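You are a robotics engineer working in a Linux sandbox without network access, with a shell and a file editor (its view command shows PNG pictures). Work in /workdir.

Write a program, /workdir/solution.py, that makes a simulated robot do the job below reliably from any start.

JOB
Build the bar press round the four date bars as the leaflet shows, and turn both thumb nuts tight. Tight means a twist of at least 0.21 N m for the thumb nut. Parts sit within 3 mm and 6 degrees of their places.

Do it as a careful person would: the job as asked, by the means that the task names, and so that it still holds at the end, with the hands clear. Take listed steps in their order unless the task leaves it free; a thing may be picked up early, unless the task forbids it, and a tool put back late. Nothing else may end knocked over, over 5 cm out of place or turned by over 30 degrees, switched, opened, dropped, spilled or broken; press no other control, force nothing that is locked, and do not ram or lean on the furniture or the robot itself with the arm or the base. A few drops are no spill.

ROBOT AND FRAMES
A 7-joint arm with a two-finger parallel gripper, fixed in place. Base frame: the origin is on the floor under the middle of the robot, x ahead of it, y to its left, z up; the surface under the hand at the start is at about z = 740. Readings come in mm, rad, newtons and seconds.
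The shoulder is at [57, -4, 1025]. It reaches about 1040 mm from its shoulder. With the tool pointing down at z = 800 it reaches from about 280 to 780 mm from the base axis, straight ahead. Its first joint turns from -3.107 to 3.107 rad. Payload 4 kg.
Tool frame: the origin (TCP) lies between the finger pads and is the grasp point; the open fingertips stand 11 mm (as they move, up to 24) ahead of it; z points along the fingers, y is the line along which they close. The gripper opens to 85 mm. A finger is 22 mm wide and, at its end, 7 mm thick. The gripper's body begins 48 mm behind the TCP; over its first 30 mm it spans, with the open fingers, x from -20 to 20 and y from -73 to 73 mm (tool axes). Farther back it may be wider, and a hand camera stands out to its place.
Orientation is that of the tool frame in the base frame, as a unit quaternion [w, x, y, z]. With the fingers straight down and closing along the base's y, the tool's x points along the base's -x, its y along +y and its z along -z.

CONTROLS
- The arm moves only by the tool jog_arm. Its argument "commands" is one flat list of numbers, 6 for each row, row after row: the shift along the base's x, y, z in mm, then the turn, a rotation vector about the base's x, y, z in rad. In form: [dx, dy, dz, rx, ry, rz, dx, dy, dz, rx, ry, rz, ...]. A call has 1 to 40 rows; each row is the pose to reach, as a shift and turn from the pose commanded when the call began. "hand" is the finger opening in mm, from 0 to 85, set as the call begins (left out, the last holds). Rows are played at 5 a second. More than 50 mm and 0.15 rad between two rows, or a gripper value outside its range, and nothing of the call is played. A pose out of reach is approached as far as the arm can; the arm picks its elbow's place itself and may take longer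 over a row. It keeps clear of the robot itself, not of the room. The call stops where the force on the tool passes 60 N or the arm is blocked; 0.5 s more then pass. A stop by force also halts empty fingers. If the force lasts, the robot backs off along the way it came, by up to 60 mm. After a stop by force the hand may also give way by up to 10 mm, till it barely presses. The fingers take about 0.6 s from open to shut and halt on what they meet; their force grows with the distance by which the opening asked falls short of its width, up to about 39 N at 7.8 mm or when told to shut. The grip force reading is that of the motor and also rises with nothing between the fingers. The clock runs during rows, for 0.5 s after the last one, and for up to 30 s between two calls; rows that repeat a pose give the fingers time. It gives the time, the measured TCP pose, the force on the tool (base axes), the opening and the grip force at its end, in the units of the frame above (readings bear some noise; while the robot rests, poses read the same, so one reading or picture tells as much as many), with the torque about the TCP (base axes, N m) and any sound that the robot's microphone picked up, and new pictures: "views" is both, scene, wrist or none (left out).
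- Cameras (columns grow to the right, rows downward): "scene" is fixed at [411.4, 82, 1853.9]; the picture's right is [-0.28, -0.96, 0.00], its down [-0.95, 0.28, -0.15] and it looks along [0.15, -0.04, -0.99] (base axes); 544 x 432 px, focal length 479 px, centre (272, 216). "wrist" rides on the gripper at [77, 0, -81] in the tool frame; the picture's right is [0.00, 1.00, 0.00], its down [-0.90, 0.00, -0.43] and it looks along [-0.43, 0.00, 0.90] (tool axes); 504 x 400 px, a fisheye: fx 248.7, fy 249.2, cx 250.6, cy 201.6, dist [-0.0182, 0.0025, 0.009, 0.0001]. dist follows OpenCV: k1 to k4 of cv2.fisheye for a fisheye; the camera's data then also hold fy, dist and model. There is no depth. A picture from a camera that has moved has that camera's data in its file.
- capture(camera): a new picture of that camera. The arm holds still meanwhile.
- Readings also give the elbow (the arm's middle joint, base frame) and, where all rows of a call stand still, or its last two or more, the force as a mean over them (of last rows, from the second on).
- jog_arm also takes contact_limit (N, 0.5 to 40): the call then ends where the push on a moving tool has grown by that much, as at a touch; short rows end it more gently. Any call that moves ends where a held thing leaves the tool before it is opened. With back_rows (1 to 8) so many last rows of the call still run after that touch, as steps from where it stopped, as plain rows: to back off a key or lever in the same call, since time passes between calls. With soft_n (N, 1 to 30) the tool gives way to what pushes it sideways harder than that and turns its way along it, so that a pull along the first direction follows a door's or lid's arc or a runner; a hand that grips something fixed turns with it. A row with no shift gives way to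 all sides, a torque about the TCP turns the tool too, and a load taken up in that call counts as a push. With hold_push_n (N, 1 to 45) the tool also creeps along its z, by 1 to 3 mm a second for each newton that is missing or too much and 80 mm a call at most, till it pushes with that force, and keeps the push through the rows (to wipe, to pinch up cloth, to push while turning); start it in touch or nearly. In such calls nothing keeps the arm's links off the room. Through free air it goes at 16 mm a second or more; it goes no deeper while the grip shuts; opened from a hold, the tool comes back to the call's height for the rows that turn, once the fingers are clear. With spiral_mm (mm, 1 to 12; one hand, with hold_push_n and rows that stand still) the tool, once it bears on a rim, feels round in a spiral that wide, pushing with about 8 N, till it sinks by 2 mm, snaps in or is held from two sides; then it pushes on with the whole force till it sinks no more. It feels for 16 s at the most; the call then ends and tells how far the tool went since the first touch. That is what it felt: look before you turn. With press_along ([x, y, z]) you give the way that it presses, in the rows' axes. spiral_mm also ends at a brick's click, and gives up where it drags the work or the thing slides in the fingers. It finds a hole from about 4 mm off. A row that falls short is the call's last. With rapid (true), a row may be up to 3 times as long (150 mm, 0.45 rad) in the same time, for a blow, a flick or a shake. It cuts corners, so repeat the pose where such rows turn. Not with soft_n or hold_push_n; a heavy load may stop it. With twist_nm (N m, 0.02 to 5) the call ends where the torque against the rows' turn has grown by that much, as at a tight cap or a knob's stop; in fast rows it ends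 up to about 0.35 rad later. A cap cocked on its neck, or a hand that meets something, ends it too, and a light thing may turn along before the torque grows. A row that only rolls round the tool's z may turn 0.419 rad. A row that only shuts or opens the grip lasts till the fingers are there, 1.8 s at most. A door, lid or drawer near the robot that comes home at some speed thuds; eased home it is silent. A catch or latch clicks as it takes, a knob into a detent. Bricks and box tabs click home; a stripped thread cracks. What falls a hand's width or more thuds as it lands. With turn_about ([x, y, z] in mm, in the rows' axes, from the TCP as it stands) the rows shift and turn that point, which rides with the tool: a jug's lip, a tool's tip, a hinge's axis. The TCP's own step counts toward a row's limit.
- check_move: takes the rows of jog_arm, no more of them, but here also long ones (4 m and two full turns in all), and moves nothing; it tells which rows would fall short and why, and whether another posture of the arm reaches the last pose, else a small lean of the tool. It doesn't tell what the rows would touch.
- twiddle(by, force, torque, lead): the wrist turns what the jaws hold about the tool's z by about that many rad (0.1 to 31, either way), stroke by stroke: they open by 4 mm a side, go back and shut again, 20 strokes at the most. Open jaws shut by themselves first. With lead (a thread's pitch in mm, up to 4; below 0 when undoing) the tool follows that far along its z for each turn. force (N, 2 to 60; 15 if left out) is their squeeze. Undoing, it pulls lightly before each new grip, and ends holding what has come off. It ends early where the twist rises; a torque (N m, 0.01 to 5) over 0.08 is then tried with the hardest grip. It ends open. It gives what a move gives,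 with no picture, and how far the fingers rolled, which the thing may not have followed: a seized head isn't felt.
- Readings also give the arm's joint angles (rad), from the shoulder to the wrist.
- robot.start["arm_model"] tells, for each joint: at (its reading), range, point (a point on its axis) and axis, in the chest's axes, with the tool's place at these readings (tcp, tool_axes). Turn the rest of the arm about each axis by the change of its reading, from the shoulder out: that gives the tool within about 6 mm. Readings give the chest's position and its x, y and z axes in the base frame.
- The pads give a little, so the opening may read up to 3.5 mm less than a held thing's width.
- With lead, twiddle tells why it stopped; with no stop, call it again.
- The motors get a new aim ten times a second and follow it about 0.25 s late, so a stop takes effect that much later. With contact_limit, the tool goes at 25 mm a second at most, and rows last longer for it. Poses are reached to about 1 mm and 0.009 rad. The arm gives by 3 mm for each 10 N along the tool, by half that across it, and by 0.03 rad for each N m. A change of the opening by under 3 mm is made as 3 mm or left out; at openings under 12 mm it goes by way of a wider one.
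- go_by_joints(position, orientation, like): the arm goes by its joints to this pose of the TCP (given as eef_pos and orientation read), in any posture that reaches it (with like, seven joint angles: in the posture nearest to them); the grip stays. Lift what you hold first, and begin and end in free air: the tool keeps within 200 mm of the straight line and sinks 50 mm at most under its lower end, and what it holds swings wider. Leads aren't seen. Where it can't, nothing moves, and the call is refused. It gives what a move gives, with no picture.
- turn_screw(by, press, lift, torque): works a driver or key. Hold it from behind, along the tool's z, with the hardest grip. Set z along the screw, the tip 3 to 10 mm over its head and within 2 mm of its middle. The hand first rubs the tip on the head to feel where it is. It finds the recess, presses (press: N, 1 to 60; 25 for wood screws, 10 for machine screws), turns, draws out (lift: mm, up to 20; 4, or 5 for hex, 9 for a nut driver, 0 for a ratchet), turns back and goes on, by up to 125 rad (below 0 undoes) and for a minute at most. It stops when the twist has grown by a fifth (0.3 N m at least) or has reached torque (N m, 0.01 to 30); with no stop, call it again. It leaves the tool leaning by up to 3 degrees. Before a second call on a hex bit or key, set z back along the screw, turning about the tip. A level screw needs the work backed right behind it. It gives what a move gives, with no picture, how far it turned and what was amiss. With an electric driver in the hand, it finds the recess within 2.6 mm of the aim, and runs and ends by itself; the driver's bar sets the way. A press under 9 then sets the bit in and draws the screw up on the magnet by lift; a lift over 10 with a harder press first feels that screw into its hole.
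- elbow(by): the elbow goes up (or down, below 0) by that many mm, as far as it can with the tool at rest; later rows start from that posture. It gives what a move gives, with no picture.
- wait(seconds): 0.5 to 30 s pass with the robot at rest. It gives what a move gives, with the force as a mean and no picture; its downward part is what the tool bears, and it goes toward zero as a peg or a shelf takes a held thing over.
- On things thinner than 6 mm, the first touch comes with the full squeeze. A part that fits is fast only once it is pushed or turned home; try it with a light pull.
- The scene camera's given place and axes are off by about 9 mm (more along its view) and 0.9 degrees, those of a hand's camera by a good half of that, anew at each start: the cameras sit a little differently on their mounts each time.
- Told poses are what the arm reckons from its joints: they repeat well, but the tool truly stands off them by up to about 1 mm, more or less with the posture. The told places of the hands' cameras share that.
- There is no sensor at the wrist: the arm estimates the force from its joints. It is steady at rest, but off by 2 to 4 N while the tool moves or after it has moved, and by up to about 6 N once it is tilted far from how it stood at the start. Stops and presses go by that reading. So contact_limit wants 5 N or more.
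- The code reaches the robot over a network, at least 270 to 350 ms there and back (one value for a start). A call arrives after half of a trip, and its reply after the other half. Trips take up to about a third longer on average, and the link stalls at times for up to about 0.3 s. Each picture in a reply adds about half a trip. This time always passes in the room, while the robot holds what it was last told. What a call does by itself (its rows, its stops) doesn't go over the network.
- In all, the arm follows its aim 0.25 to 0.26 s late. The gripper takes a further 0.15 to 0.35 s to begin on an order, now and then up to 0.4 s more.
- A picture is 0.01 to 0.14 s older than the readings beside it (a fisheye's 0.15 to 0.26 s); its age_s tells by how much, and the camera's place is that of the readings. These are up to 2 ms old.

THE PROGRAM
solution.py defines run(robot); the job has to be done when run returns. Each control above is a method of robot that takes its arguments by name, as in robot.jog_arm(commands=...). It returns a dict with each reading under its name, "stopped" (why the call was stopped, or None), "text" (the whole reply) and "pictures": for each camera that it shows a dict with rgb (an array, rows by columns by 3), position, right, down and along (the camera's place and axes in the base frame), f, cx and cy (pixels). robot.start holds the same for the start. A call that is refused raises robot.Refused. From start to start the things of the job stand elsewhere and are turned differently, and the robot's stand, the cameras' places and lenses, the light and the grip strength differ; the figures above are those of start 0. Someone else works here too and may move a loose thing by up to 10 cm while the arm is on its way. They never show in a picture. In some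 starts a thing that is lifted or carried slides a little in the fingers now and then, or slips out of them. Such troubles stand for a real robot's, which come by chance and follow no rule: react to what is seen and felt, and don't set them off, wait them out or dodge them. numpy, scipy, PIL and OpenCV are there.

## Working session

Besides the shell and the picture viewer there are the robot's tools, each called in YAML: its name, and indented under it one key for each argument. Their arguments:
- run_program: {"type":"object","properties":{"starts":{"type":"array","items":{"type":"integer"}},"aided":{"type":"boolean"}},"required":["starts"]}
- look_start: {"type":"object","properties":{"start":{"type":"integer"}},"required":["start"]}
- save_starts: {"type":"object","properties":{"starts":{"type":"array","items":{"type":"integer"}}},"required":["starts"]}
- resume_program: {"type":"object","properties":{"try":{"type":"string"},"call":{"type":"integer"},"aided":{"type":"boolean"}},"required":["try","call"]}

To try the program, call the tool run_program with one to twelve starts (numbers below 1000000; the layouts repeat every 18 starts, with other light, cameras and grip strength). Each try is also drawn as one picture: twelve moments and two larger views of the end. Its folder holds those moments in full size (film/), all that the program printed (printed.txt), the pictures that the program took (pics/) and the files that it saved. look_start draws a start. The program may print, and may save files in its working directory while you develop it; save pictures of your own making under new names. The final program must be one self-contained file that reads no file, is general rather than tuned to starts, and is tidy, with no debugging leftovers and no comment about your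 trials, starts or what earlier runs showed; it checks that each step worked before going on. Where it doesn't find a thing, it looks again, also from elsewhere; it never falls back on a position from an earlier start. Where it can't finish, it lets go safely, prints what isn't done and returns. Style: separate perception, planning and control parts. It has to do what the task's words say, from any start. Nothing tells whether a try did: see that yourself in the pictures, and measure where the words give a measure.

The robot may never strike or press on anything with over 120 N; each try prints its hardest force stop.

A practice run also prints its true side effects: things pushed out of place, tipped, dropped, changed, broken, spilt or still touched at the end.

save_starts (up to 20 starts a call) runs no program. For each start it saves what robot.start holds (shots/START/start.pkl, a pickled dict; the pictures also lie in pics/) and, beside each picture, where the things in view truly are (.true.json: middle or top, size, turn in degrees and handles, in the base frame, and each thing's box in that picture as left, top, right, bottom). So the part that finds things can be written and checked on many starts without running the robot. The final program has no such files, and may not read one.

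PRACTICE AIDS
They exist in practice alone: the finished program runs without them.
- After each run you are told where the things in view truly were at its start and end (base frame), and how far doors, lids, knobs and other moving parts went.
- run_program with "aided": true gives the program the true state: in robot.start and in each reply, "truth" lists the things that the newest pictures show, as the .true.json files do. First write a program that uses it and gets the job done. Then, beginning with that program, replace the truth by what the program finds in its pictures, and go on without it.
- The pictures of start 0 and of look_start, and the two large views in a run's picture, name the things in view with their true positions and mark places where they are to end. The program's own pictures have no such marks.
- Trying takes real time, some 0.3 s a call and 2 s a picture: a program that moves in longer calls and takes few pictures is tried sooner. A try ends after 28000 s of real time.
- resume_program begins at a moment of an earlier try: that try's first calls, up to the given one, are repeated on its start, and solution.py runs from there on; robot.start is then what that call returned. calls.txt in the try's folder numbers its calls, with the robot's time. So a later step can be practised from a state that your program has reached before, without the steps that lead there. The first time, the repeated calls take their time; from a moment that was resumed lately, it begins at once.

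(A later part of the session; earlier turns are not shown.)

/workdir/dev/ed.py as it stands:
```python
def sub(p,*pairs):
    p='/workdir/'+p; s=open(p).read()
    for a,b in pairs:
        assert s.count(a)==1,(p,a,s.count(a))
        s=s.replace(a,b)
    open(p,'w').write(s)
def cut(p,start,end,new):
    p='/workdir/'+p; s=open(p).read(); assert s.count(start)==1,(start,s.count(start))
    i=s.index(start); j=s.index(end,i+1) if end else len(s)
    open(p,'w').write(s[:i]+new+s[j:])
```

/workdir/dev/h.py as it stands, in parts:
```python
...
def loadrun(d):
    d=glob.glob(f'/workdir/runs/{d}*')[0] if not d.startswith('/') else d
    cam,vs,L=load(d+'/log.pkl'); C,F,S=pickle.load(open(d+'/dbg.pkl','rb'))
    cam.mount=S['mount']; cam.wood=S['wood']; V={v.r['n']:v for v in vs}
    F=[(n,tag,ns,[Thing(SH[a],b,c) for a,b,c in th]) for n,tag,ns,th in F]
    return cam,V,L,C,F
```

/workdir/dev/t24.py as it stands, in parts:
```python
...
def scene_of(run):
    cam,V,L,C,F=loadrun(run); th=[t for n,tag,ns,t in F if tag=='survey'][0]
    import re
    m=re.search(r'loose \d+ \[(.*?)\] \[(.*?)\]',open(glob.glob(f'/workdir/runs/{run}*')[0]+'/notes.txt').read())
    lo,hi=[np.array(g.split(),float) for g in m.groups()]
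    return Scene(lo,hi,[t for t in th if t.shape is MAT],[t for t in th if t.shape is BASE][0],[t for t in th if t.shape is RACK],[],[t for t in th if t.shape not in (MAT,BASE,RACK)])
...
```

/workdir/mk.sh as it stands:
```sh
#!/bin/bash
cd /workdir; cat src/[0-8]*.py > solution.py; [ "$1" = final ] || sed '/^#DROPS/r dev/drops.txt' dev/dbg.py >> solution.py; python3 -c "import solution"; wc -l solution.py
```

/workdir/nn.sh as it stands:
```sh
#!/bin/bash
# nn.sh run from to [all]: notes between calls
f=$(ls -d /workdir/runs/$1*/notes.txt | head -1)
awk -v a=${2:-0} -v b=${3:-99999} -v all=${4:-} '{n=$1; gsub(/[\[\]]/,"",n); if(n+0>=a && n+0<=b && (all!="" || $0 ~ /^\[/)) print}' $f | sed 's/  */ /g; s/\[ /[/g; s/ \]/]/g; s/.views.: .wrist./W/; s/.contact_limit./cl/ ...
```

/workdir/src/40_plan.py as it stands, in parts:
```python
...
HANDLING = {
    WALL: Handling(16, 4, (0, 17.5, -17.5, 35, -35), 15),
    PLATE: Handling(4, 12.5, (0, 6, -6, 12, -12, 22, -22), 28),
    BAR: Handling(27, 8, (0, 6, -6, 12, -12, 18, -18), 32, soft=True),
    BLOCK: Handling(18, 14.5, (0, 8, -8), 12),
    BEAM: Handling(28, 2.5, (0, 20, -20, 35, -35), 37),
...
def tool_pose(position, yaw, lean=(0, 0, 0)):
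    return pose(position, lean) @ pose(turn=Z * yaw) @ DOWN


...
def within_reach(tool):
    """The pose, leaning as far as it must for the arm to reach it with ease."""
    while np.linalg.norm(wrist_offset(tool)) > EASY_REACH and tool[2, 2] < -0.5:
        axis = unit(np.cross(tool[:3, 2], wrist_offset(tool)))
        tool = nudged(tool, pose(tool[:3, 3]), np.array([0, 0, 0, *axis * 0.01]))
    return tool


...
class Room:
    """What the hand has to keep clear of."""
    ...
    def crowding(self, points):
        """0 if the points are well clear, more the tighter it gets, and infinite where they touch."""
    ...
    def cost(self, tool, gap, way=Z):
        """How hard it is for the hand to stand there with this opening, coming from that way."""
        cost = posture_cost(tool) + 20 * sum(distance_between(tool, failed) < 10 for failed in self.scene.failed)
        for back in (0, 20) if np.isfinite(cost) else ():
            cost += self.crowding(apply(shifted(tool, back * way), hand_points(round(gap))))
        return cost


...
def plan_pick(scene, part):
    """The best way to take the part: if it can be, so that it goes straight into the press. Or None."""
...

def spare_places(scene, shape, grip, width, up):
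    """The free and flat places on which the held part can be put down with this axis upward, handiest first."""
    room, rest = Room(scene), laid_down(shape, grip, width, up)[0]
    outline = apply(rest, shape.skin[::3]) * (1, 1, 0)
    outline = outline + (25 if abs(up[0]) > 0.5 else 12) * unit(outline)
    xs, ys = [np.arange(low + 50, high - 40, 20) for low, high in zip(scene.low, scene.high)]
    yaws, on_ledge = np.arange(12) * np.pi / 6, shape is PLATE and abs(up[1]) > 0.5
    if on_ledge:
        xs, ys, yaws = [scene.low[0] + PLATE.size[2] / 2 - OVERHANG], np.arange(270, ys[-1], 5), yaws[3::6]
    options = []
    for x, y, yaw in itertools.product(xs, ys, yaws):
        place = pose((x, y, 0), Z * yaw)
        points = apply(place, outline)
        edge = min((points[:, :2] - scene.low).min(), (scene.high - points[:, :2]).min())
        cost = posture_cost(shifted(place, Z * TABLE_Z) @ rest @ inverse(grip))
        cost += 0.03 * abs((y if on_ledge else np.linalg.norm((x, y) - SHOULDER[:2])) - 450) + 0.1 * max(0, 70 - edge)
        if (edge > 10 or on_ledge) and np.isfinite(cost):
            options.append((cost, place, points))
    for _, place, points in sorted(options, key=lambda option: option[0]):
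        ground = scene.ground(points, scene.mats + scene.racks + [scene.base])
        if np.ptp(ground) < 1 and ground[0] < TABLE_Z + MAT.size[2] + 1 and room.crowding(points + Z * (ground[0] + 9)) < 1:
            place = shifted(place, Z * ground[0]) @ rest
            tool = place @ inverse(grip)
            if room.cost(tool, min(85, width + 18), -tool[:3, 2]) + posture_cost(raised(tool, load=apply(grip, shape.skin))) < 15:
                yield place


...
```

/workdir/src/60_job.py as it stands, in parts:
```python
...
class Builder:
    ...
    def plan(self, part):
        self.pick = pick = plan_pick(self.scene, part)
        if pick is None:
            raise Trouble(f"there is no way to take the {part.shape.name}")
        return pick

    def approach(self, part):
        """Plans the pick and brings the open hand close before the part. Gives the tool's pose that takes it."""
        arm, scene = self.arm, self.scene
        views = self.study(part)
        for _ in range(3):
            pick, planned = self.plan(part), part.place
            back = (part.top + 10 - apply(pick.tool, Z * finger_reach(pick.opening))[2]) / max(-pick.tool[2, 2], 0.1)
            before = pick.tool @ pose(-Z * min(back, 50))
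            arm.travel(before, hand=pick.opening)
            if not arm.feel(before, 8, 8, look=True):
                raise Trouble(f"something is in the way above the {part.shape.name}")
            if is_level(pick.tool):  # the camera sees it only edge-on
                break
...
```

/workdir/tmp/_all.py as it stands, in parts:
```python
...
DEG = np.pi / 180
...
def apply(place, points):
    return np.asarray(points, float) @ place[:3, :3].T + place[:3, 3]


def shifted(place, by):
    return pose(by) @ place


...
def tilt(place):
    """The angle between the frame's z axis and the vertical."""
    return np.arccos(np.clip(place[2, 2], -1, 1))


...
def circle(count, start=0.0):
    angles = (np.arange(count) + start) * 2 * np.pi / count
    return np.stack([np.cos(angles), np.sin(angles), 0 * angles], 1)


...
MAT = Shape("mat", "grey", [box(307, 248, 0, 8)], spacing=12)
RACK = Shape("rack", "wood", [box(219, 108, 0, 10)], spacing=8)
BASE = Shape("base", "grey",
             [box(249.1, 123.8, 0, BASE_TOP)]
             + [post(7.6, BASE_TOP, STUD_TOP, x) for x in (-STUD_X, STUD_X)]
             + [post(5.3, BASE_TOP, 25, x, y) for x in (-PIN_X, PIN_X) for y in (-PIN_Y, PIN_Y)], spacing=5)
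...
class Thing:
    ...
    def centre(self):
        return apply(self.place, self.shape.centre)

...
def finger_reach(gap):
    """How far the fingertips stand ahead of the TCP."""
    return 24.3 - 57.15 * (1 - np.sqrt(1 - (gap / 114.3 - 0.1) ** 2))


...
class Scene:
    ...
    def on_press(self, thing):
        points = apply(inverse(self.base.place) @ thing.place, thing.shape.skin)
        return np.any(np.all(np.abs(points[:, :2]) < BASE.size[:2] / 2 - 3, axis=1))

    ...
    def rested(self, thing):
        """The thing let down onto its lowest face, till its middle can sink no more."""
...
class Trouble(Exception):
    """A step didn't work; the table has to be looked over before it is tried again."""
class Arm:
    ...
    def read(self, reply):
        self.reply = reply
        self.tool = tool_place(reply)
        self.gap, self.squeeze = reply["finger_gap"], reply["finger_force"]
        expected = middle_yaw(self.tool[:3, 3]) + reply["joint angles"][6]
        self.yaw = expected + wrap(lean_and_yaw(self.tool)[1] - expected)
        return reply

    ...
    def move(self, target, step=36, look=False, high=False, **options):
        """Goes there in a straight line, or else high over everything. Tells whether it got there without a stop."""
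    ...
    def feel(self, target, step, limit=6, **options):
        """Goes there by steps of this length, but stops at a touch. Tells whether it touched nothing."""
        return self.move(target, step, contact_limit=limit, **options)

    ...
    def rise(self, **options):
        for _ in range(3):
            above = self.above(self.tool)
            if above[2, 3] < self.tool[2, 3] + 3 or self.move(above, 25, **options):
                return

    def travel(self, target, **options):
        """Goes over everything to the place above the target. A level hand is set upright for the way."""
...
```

```bash
cd /workdir; W=230 ./nn.sh 023_start84 30 100 a | grep -v "jog.*{W} ->\|jog.*hand.: 85, W" | cut -c1-230 | head -70
```

```text
 30 jog 114s [-30.22 -219.31 0.08] {W, 'hand': 85} -> [644.3, -312.7, 953.4] l[-0. 0.34] y-179.9 F[-1.8, 1.7, -0.8] g85.2/0.0 q7 0.367 
 31 jog 117s [-200.02 -0.71 -0.02] {W, 'hand': 85} -> [444.2, -313.2, 953.0] l[-0.23 -0.] y-179.9 F[-0.2, -0.3, 0.1] g85.2/0.0 q7 0.424 
 32 jog 120s [0.08 219.79 0.38] {W, 'hand': 85} -> [444.8, -93.7, 953.6] l[0.23 -0.] y179.5 F[-1.5, -0.9, 0.1] g85.2/0.0 q7 -0.026 
[34] press True moved [0.24 0.19 0.18] base 523.8 113.3 791.1 y161.5 t0.3 s0.68
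[34] fallen wall 519.8 419.4 787.1 y90.0 t87.0 s0.45 c0.28 | ?
[34] loose 20 [349.49 -456.5] [758.5 565.] mat 548.7 419.3 743.9 y-0.0 t0.0 s0.63; mat 548.9 -163.4 744.0 y12.1 t0.0 s0.65; rack 558.2 419.6 752.4 y90.0 t0.0 s0.75; base 523.8 113.3 791.1 y161.5 t0.3 s0.68; plate 558.2 376.0 762.9
[34] ===== wall
 35 jog 160s [77.15 349.31 0.61] {W, 'hand': 60} -> [581.8, 405.2, 878.6] l[0. 0.32] y-90.3 F[-2.2, 1.5, -1.3] g60.0/0.2 q7 0.628 
 36 jog 162s [119.65 -0.31 6.2] {W, 'hand': 60} -> [700.7, 404.6, 885.1] l[6.39 -10.33] y-90.3 F[-0.2, 0.8, 1.6] g60.0/0.1 q7 0.808 
[36] settle wall 641.7 419.8 762.2 y-90.1 t0.1 s0.66 | true d[0.66 -0.24 0.21] y-90 t0
[36] plan cost 3.7 open 34 at [0. 0. 4.] lean 0.0 tool lean 0.0 16 None 0.2s
 37 jog 164s [-59.09 15.18 -3.64] {'hand': 34.0} -> [642.3, 419.6, 881.8] l[2.68 -3.97] y-89.9 F[0.6, -0.1, 0.8] g34.0/0.1 q7 0.757 
 38 jog 168s [-0.69 0.18 -72.36] {W, cl: 8} -> [641.1, 419.8, 808.8] l[0.24 0.08] y-90.0 F[-2.0, 1.0, 1.3] g34.0/0.1 q7 0.813 
[38] settle wall 641.7 419.8 762.2 y-90.1 t0.1 s0.48 | ?
[38] TROUBLE the wall was moved
 39 jog 171s [0. 0. 72.64] -> [641.4, 420.2, 881.9] l[2.84 -3.48] y-89.9 F[-1.6, 0.5, 0.1] g34.0/0.0 q7 0.761 
 40 jog 175s [-257.84 -289.29 101.48] {W, 'hand': 85} -> [383.5, 131.0, 983.1] l[-0.23 0.23] y179.7 F[-0.6, 1.1, 1.3] g85.2/0.0 q7 -0.579 
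 41 jog 178s [0.06 259.91 0.28] {W, 'hand': 85} -> [383.1, 391.1, 983.7] l[0.23 -0.34] y-179.7 F[-2.0, 0.2, -0.4] g85.2/0.1 q7 -1.173 
 42 jog 180s [200.46 -20.19 -0.32] {W, 'hand': 85} -> [584.2, 370.3, 983.4] l[0.23 0.23] y179.8 F[-0.2, -0.1, -0.3] g85.2/0.1 q7 -0.794 
 43 jog 183s [29.36 -239.39 -0.02] {W, 'hand': 85} -> [613.6, 130.9, 983.5] l[-0.34 0.23] y179.8 F[-1.4, 1.9, -0.2] g85.2/0.0 q7 -0.499 
 44 jog 186s [-0.04 -239.99 -0.12] {W, 'hand': 85} -> [613.5, -108.9, 983.4] l[0. -0.34] y-179.9 F[-1.3, 1.1, 0.7] g85.2/0.0 q7 -0.086 
 45 jog 189s [-29.94 -220.19 -0.02] {W, 'hand': 85} -> [583.0, -329.1, 983.2] l[0.11 0.23] y-179.9 F[-0.9, 0.6, 1.1] g85.2/0.1 q7 0.342 
 46 jog 192s [-199.44 0.01 0.18] {W, 'hand': 85} -> [384.2, -328.7, 983.3] l[-0.23 -0.] y-179.9 F[-1.0, -1.3, 0.8] g85.2/0.1 q7 0.48 
 47 jog 195s [-0.64 219.61 0.08] {W, 'hand': 85} -> [383.5, -108.9, 983.3] l[0.23 -0.11] y-179.9 F[0.0, -1.0, -1.0] g85.2/0.0 q7 0.098 
[49] press True moved [-0.09 -0.41 1.] base 523.7 113.0 791.4 y161.4 t0.2 s0.68
[49] fallen wall 664.7 381.3 761.5 y-87.3 t0.1 s0.72 c0.66 | true d[0.73 0.32 -0.48] y-87 t0; wall 694.1 419.9 761.3 y90.3 t4.6 s0.71 c0.56 | true d[2.12 -0.07 -0.7] y90 t0; wall 513.8 416.7 788.5 y90.0 t99.1 s0.42 c0.34 | ?
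[49] loose 20 [349.49 -456.5] [758.5 565.] mat 548.7 419.3 743.9 y-0.0 t0.0 s0.63; mat 548.9 -163.4 744.0 y12.1 t0.0 s0.65; rack 558.8 419.9 752.9 y90.1 t0.0 s0.70; base 523.7 113.0 791.4 y161.4 t0.2 s0.68; plate 558.5 376.1 763.1
[49] ===== wall
 50 jog 234s [127.75 348.25 0.79] {W, 'hand': 60} -> [632.9, 404.8, 879.5] l[0.82 -1.46] y-89.5 F[-0.4, 1.0, 1.5] g60.4/0.1 q7 0.759 
 51 jog 237s [120.15 0.17 8.35] {W, 'hand': 60} -> [753.2, 404.0, 888.7] l[10.35 -17.19] y-90.0 F[-0.1, 0.9, -0.6] g60.4/0.0 q7 0.836 
[51] settle wall 692.8 419.5 762.7 y90.2 t0.1 s0.65 | true d[0.8 -0.51 0.7] y90 t0
[51] plan cost 33.4 open 24 at [17.5 -0. 6.] lean 16.0 tool lean 16.0 16 None 9.9s
 52 jog 249s [-60.37 17.1 -5.72] {'hand': 24.0} -> [693.0, 422.0, 882.5] l[17.97 -3.71] y-90.3 F[-0.3, 0.8, 1.3] g24.5/0.1 q7 0.862 
 53 jog 253s [-0.17 -0.9 -72.63] {W, cl: 8} -> [692.5, 420.6, 810.1] l[16.18 0.27] y-89.8 F[-1.0, 1.1, -0.5] g24.5/0.0 q7 0.941 
[53] settle wall 692.6 419.4 762.6 y90.1 t0.1 s0.64 | true d[0.58 -0.57 0.61] y90 t0
 54 jog 256s [0.05 9.63 -32.16] {cl: 6} -> [692.6, 426.2, 795.0] l[16.26 0.35] y-89.8 F[-1.5, -0.3, 1.1] g24.5/0.5 q7 0.949 TOUCH 
 55 jog 258s [-0.1 -5.6 15.1] -> [692.6, 419.6, 810.2] l[15.85 -0.07] y-89.9 F[-1.4, 0.7, 0.5] g24.5/0.1 q7 0.932 
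[55] TROUBLE the fingers didn't get round the wall
 56 jog 259s [0. 0. 72.82] -> [692.5, 419.8, 882.6] l[17.74 -3.44] y-90.2 F[-0.9, -0.2, 0.3] g24.5/0.0 q7 0.881 
 57 jog 264s [-277.85 -331.01 70.78] {W, 'hand': 85} -> [414.4, 88.8, 953.3] l[-0.23 -0.11] y179.8 F[-0.5, 1.0, 0.8] g84.8/0.0 q7 -0.524 
 58 jog 267s [0.25 259.99 0.08] {W, 'hand': 85} -> [414.9, 348.7, 953.2] l[0.23 0.] y-179.8 F[-2.3, 0.8, 0.1] g84.8/0.1 q7 -1.089 
 59 jog 269s [199.75 -19.91 0.18] {W, 'hand': 85} -> [614.5, 329.1, 953.6] l[0.23 0.] y-179.9 F[-0.6, 0.3, -0.4] g84.8/0.1 q7 -0.73 
 60 jog 272s [30.15 -240.31 -0.22] {W, 'hand': 85} -> [644.8, 89.0, 953.6] l[-0.11 0.] y179.8 F[0.5, 1.3, 0.4] g84.8/0.1 q7 -0.433 
 61 jog 275s [-0.15 -240.21 -0.22] {W, 'hand': 85} -> [644.7, -151.5, 953.0] l[-0.11 -0.11] y179.8 F[-0.5, 0.6, -0.7] g84.8/0.1 q7 -0.016 
 62 jog 278s [-30.05 -217.59 0.38] {W, 'hand': 85} -> [615.0, -369.6, 954.5] l[-0.23 -0.23] y-180.0 F[-1.4, 0.3, 0.8] g84.8/0.0 q7 0.426 
 63 jog 281s [-200.35 0.51 -1.12] {W, 'hand': 85} -> [414.1, -368.6, 952.5] l[0.23 0.34] y-179.9 F[0.8, 0.6, -1.4] g84.8/0.1 q7 0.456 
 64 jog 284s [0.55 217.39 0.88] {W, 'hand': 85} -> [415.0, -151.5, 953.3] l[0. -0.11] y-179.9 F[-0.9, 0.3, -0.3] g84.8/0.0 q7 0.063 
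[66] press True moved [-0.27 0.14 0.44] base 523.6 113.0 791.3 y161.4 t0.2 s0.68
[66] fallen wall 692.9 419.9 761.2 y90.2 t0.1 s0.72 c0.74 | true d[0.86 -0.11 -0.76] y90 t0; wall 664.3 381.4 761.3 y-87.3 t0.1 s0.62 c0.56 | true d[0.32 0.39 -0.72] y-87 t0
[66] loose 20 [349.49 -456.5] [758.5 565.] mat 548.7 419.3 743.9 y-0.0 t0.0 s0.63; mat 548.9 -163.4 744.0 y12.1 t0.0 s0.65; rack 558.6 419.6 752.7 y90.1 t0.0 s0.66; base 523.6 113.0 791.3 y161.4 t0.2 s0.68; plate 558.6 332.0 763.1
[66] ===== wall
 67 jog 324s [128.81 348.58 0.65] {W, 'hand': 60} -> [633.8, 404.6, 879.9] l[1.06 -1.7] y-89.7 F[-1.0, 1.1, -1.3] g60.0/0.0 q7 0.75 
 68 jog 326s [119.11 0.49 8.] {W, 'hand': 60} -> [753.2, 405.1, 888.1] l[10.13 -17.24] y-89.8 F[-0.1, -0.1, 1.1] g60.0/0.1 q7 0.834 
[68] settle wall 692.9 419.6 763.1 y90.2 t0.1 s0.66 | true d[0.91 -0.38 1.06] y90 t0
[68] plan cost 31.7 open 24 at [0. 0. 6.] lean 16.0 tool lean 16.0 16 None 9.9s
 69 jog 338s [-60.18 -1.34 -5.54] {'hand': 24.0} -> [692.4, 403.5, 883.1] l[17.25 -2.45] y-90.1 F[0.1, -0.9, -0.5] g24.0/0.2 q7 0.88 
 70 jog 342s [0.62 0.26 -72.91] {W, cl: 8} -> [693.1, 404.4, 809.4] l[16.34 0.27] y-89.8 F[-0.9, -0.3, 1.2] g24.0/0.1 q7 0.922 
[70] settle wall 692.3 419.6 762.1 y90.0 t0.1 s0.58 | true d[0.32 -0.36 0.11] y90 t0
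 71 jog 346s [-0.8 8.54 -31.98] {cl: 6} -> [693.1, 408.7, 795.0] l[16.18 0.08] y-90.0 F[-0.2, 0.0, 2.1] g23.6/0.0 q7 0.922 TOUCH 
 72 jog 347s [0. -4.3 14.4] -> [693.0, 403.9, 809.0] l[16.18 0.08] y-90.0 F[-0.1, 1.4, -1.1] g24.0/0.0 q7 0.918 
[72] TROUBLE the fingers didn't get round the wall
 73 jog 349s [0. 0. 73.56] -> [692.9, 403.6, 883.5] l[17.57 -2.48] y-90.2 F[-1.3, -0.7, 0.6] g24.0/0.1 q7 0.888 
 74 jog 353s [-248.93 -321.66 99.88] {W, 'hand': 85} -> [443.9, 82.1, 982.2] l[0.11 0.11] y-179.8 F[-0.6, -0.2, 0.6] g85.2/0.1 q7 -0.494 
 75 jog 356s [0.07 259.84 1.18] {W, 'hand': 85} -> [443.7, 342.2, 983.9] l[-0.12 -0.23] y179.8 F[-0.7, -0.9, -0.5] g85.2/0.0 q7 -1.056 
 76 jog 359s [202.31 -19.13 -2.59] {W, 'hand': 85} -> [646.8, 322.4, 980.9] l[1.03 -1.37] y180.0 F[-1.0, -0.9, -1.4] g85.2/0.0 q7 -0.651 
 77 jog 362s [27.17 -240.46 2.48] {W, 'hand': 85} -> [673.5, 82.3, 983.6] l[-0.23 -0.] y-179.9 F[-1.3, 0.4, 0.2] g85.2/0.1 q7 -0.363 
 78 jog 364s [0.47 -240.36 -0.22] {W, 'hand': 85} -> [674.5, -158.4, 983.2] l[0. 0.11] y180.0 F[-0.7, 0.4, -1.4] g85.2/0.0 q7 0.038 
 79 jog 367s [-21.06 -213.73 -7.43] {W, 'hand': 85} -> [652.5, -372.0, 976.0] l[-4.12 -6.77] y-179.9 F[-1.3, 2.6, -0.9] g85.2/0.0 q7 0.387 
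 80 jog 370s [-208.53 2.91 7.38] {W, 'hand': 85} -> [444.2, -368.5, 983.6] l[-0.23 0.11] y-180.0 F[-1.6, -0.5, 0.9] g85.2/0.0 q7 0.422 
 81 jog 372s [-0.23 210.44 -0.22] {W, 'hand': 85} -> [443.9, -158.3, 983.4] l[0.11 0.11] y179.9 F[-0.8, -1.1, 1.2] g85.2/0.0 q7 0.056 
```

```bash
cd /workdir/dev; cat > e90.py <<'EOF'
from ed import *
sub('/workdir/src/40_plan.py',('''def spare_places(scene, shape, grip, width, up):''','''def plan_drag(scene, part):
    """The pose in which the shut fingers press on a part that can't be taken as it lies, and the shift that draws it
    to where it can be. Or None."""
    room, skin = Room(scene, part), apply(part.place, part.shape.skin)
    top = skin[np.linalg.norm(skin[:, :2] - part.centre[:2], axis=1) < 9, 2].max()
    tools = [within_reach(tool_pose((*part.centre[:2], top + finger_reach(0)), yaw)) for yaw in np.arange(12) * np.pi / 6]
    for distance, way in itertools.product((30, 60, 90, 130), circle(12)):
        moved = scene.rested(replace(part, place=shifted(part.place, distance * way)))
        end = apply(moved.place, part.shape.skin)
        swept = np.vstack([end] + [skin[::3] + by * way for by in np.arange(5, distance, 5)])
        on_table = np.all((end[:, :2] > scene.low + 20) & (end[:, :2] < scene.high - 20))
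        if not on_table or not np.isfinite(room.crowding(swept + 3.5 * Z)) or not plan_pick(scene, moved):
            continue
        shift = moved.centre - part.centre
        costs = [sum(room.cost(shifted(tool, 3 * Z + share * shift * (1, 1, share == 1)), 0) for share in (0, 0.5, 1))
                 for tool in tools]
        if np.isfinite(min(costs)):
            return tools[np.argmin(costs)], distance * way
    return None


def spare_places(scene, shape, grip, width, up):'''))
sub('/workdir/src/60_job.py',('''        if pick is None:
            raise Trouble(f"there is no way to take the {part.shape.name}")
        return pick
''','''        if pick is None:
            self.drag(part)
            raise Trouble(f"there was no way to take the {part.shape.name} as it lay")
        return pick

    def drag(self, part):
        """Draws a hard part into the open under the tips of the shut fingers, if there is a way to."""
        arm = self.arm
        tool, shift = (not HANDLING[part.shape].soft and plan_drag(self.scene, part)) or (None, None)
        if tool is None:
            return
        arm.travel(tool, hand=0)
        if arm.feel(shifted(tool, 7 * Z), 8, 8) and not arm.feel(shifted(tool, -7 * Z), 1, 6):
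            arm.move(shifted(arm.tool, shift), 4, hold_push_n=8)
        arm.rise()
'''))
EOF
python3 e90.py; cd ..; ./mk.sh; cat > dev/t60.py <<'EOF'
from h import *
from t24 import scene_of
import sys
for run,n in (('023_start72',211),('023_start75',254),('023_start80',None)):
    cam,V,L,C,F=loadrun(run); sc=scene_of(run)
    import re
    txt=open(glob.glob(f'/workdir/runs/{run}*')[0]+'/notes.txt').read()
    for n in [int(x) for x in re.findall(r'\[(\d+)\] TROUBLE there is no way',txt)][1:8:3]:
        th=[t for k,tag,ns,t in F if tag=='survey' and k<=n][-1]
        part=[t for k,tag,ns,t in F if tag=='settle' and k<=n][-1][0]
        sc.base=[t for t in th if t.shape is BASE][0]; sc.racks=[t for t in th if t.shape is RACK]
        rest=[t for t in th if t.shape not in (MAT,BASE,RACK)]
        sc.built=[t for t in rest if sc.on_press(t) and tilt(t.place)<0.1]; sc.loose=[t for t in rest if t not in sc.built and np.linalg.norm(t.centre-part.centre)>3]+[part]
        t=time.time(); r=plan_drag(sc,part)
        print(run,n,part.centre.round(),round(tilt(part.place)/DEG),None if r is None else (r[0][:3,3].round(),r[1].round()),round(time.time()-t,1))
EOF
cd dev; python3 t60.py
```

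```text
2152 solution.pyTraceback (most recent call last):
  File "/workdir/dev/e90.py", line 2, in <module>
    sub('/workdir/src/40_plan.py',('''def spare_places(scene, shape, grip, width, up):''','''def plan_drag(scene, part):
    ~~~^^^^^^^^^^^^^^^^^^^^^^^^^^^^^^^^^^^^^^^^^^^^^^^^^^^^^^^^^^^^^^^^^^^^^^^^^^^^^^^^^^^^^^^^^^^^^^^^^^^^^^^^^^^^^^^^^
        """The pose in which the shut fingers press on a part that can't be taken as it lies, and the shift that draws it
        ^^^^^^^^^^^^^^^^^^^^^^^^^^^^^^^^^^^^^^^^^^^^^^^^^^^^^^^^^^^^^^^^^^^^^^^^^^^^^^^^^^^^^^^^^^^^^^^^^^^^^^^^^^^^^^^^^
    ...<18 lines>...
    
    
    def spare_places(scene, shape, grip, width, up):'''))
    ^^^^^^^^^^^^^^^^^^^^^^^^^^^^^^^^^^^^^^^^^^^^^^^^^^^^^
  File "/workdir/dev/ed.py", line 2, in sub
    p='/workdir/'+p; s=open(p).read()
                       ~~~~^^^
FileNotFoundError: [Errno 2] No such file or directory: '/workdir//workdir/src/40_plan.py'
Traceback (most recent call last):
  File "/workdir/dev/t60.py", line 14, in <module>
    t=time.time(); r=plan_drag(sc,part)
                     ^^^^^^^^^
NameError: name 'plan_drag' is not defined
```

```bash
cd /workdir/dev; sed -i "s#'/workdir/src/#'src/#" e90.py; python3 e90.py; cd ..; ./mk.sh; cd dev; python3 t60.py
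```

```text
2185 solution.py
023_start72 211 [633. 135. 743.] 90 (array([633., 135., 768.]), array([-26.,  15.,   0.])) 30.0
023_start72 308 [633. 135. 743.] 90 (array([633., 135., 769.]), array([-26.,  15.,   0.])) 29.0
023_start72 380 [633. 135. 743.] 90 (array([633., 135., 769.]), array([-26.,  15.,   0.])) 30.1
023_start75 242 [497. 208. 746.] 111 (array([497., 208., 775.]), array([30.,  0.,  0.])) 6.0
023_start75 278 [497. 207. 747.] 111 (array([497., 207., 776.]), array([30.,  0.,  0.])) 6.1
023_start80 189 [787. 351. 744.] 95 None 0.2
023_start80 382 [675. 131. 746.] 104 (array([675., 131., 774.]), array([90.,  0.,  0.])) 2.8
023_start80 436 [676. 131. 750.] 108 (array([676., 131., 778.]), array([-30.,   0.,   0.])) 6.0
```

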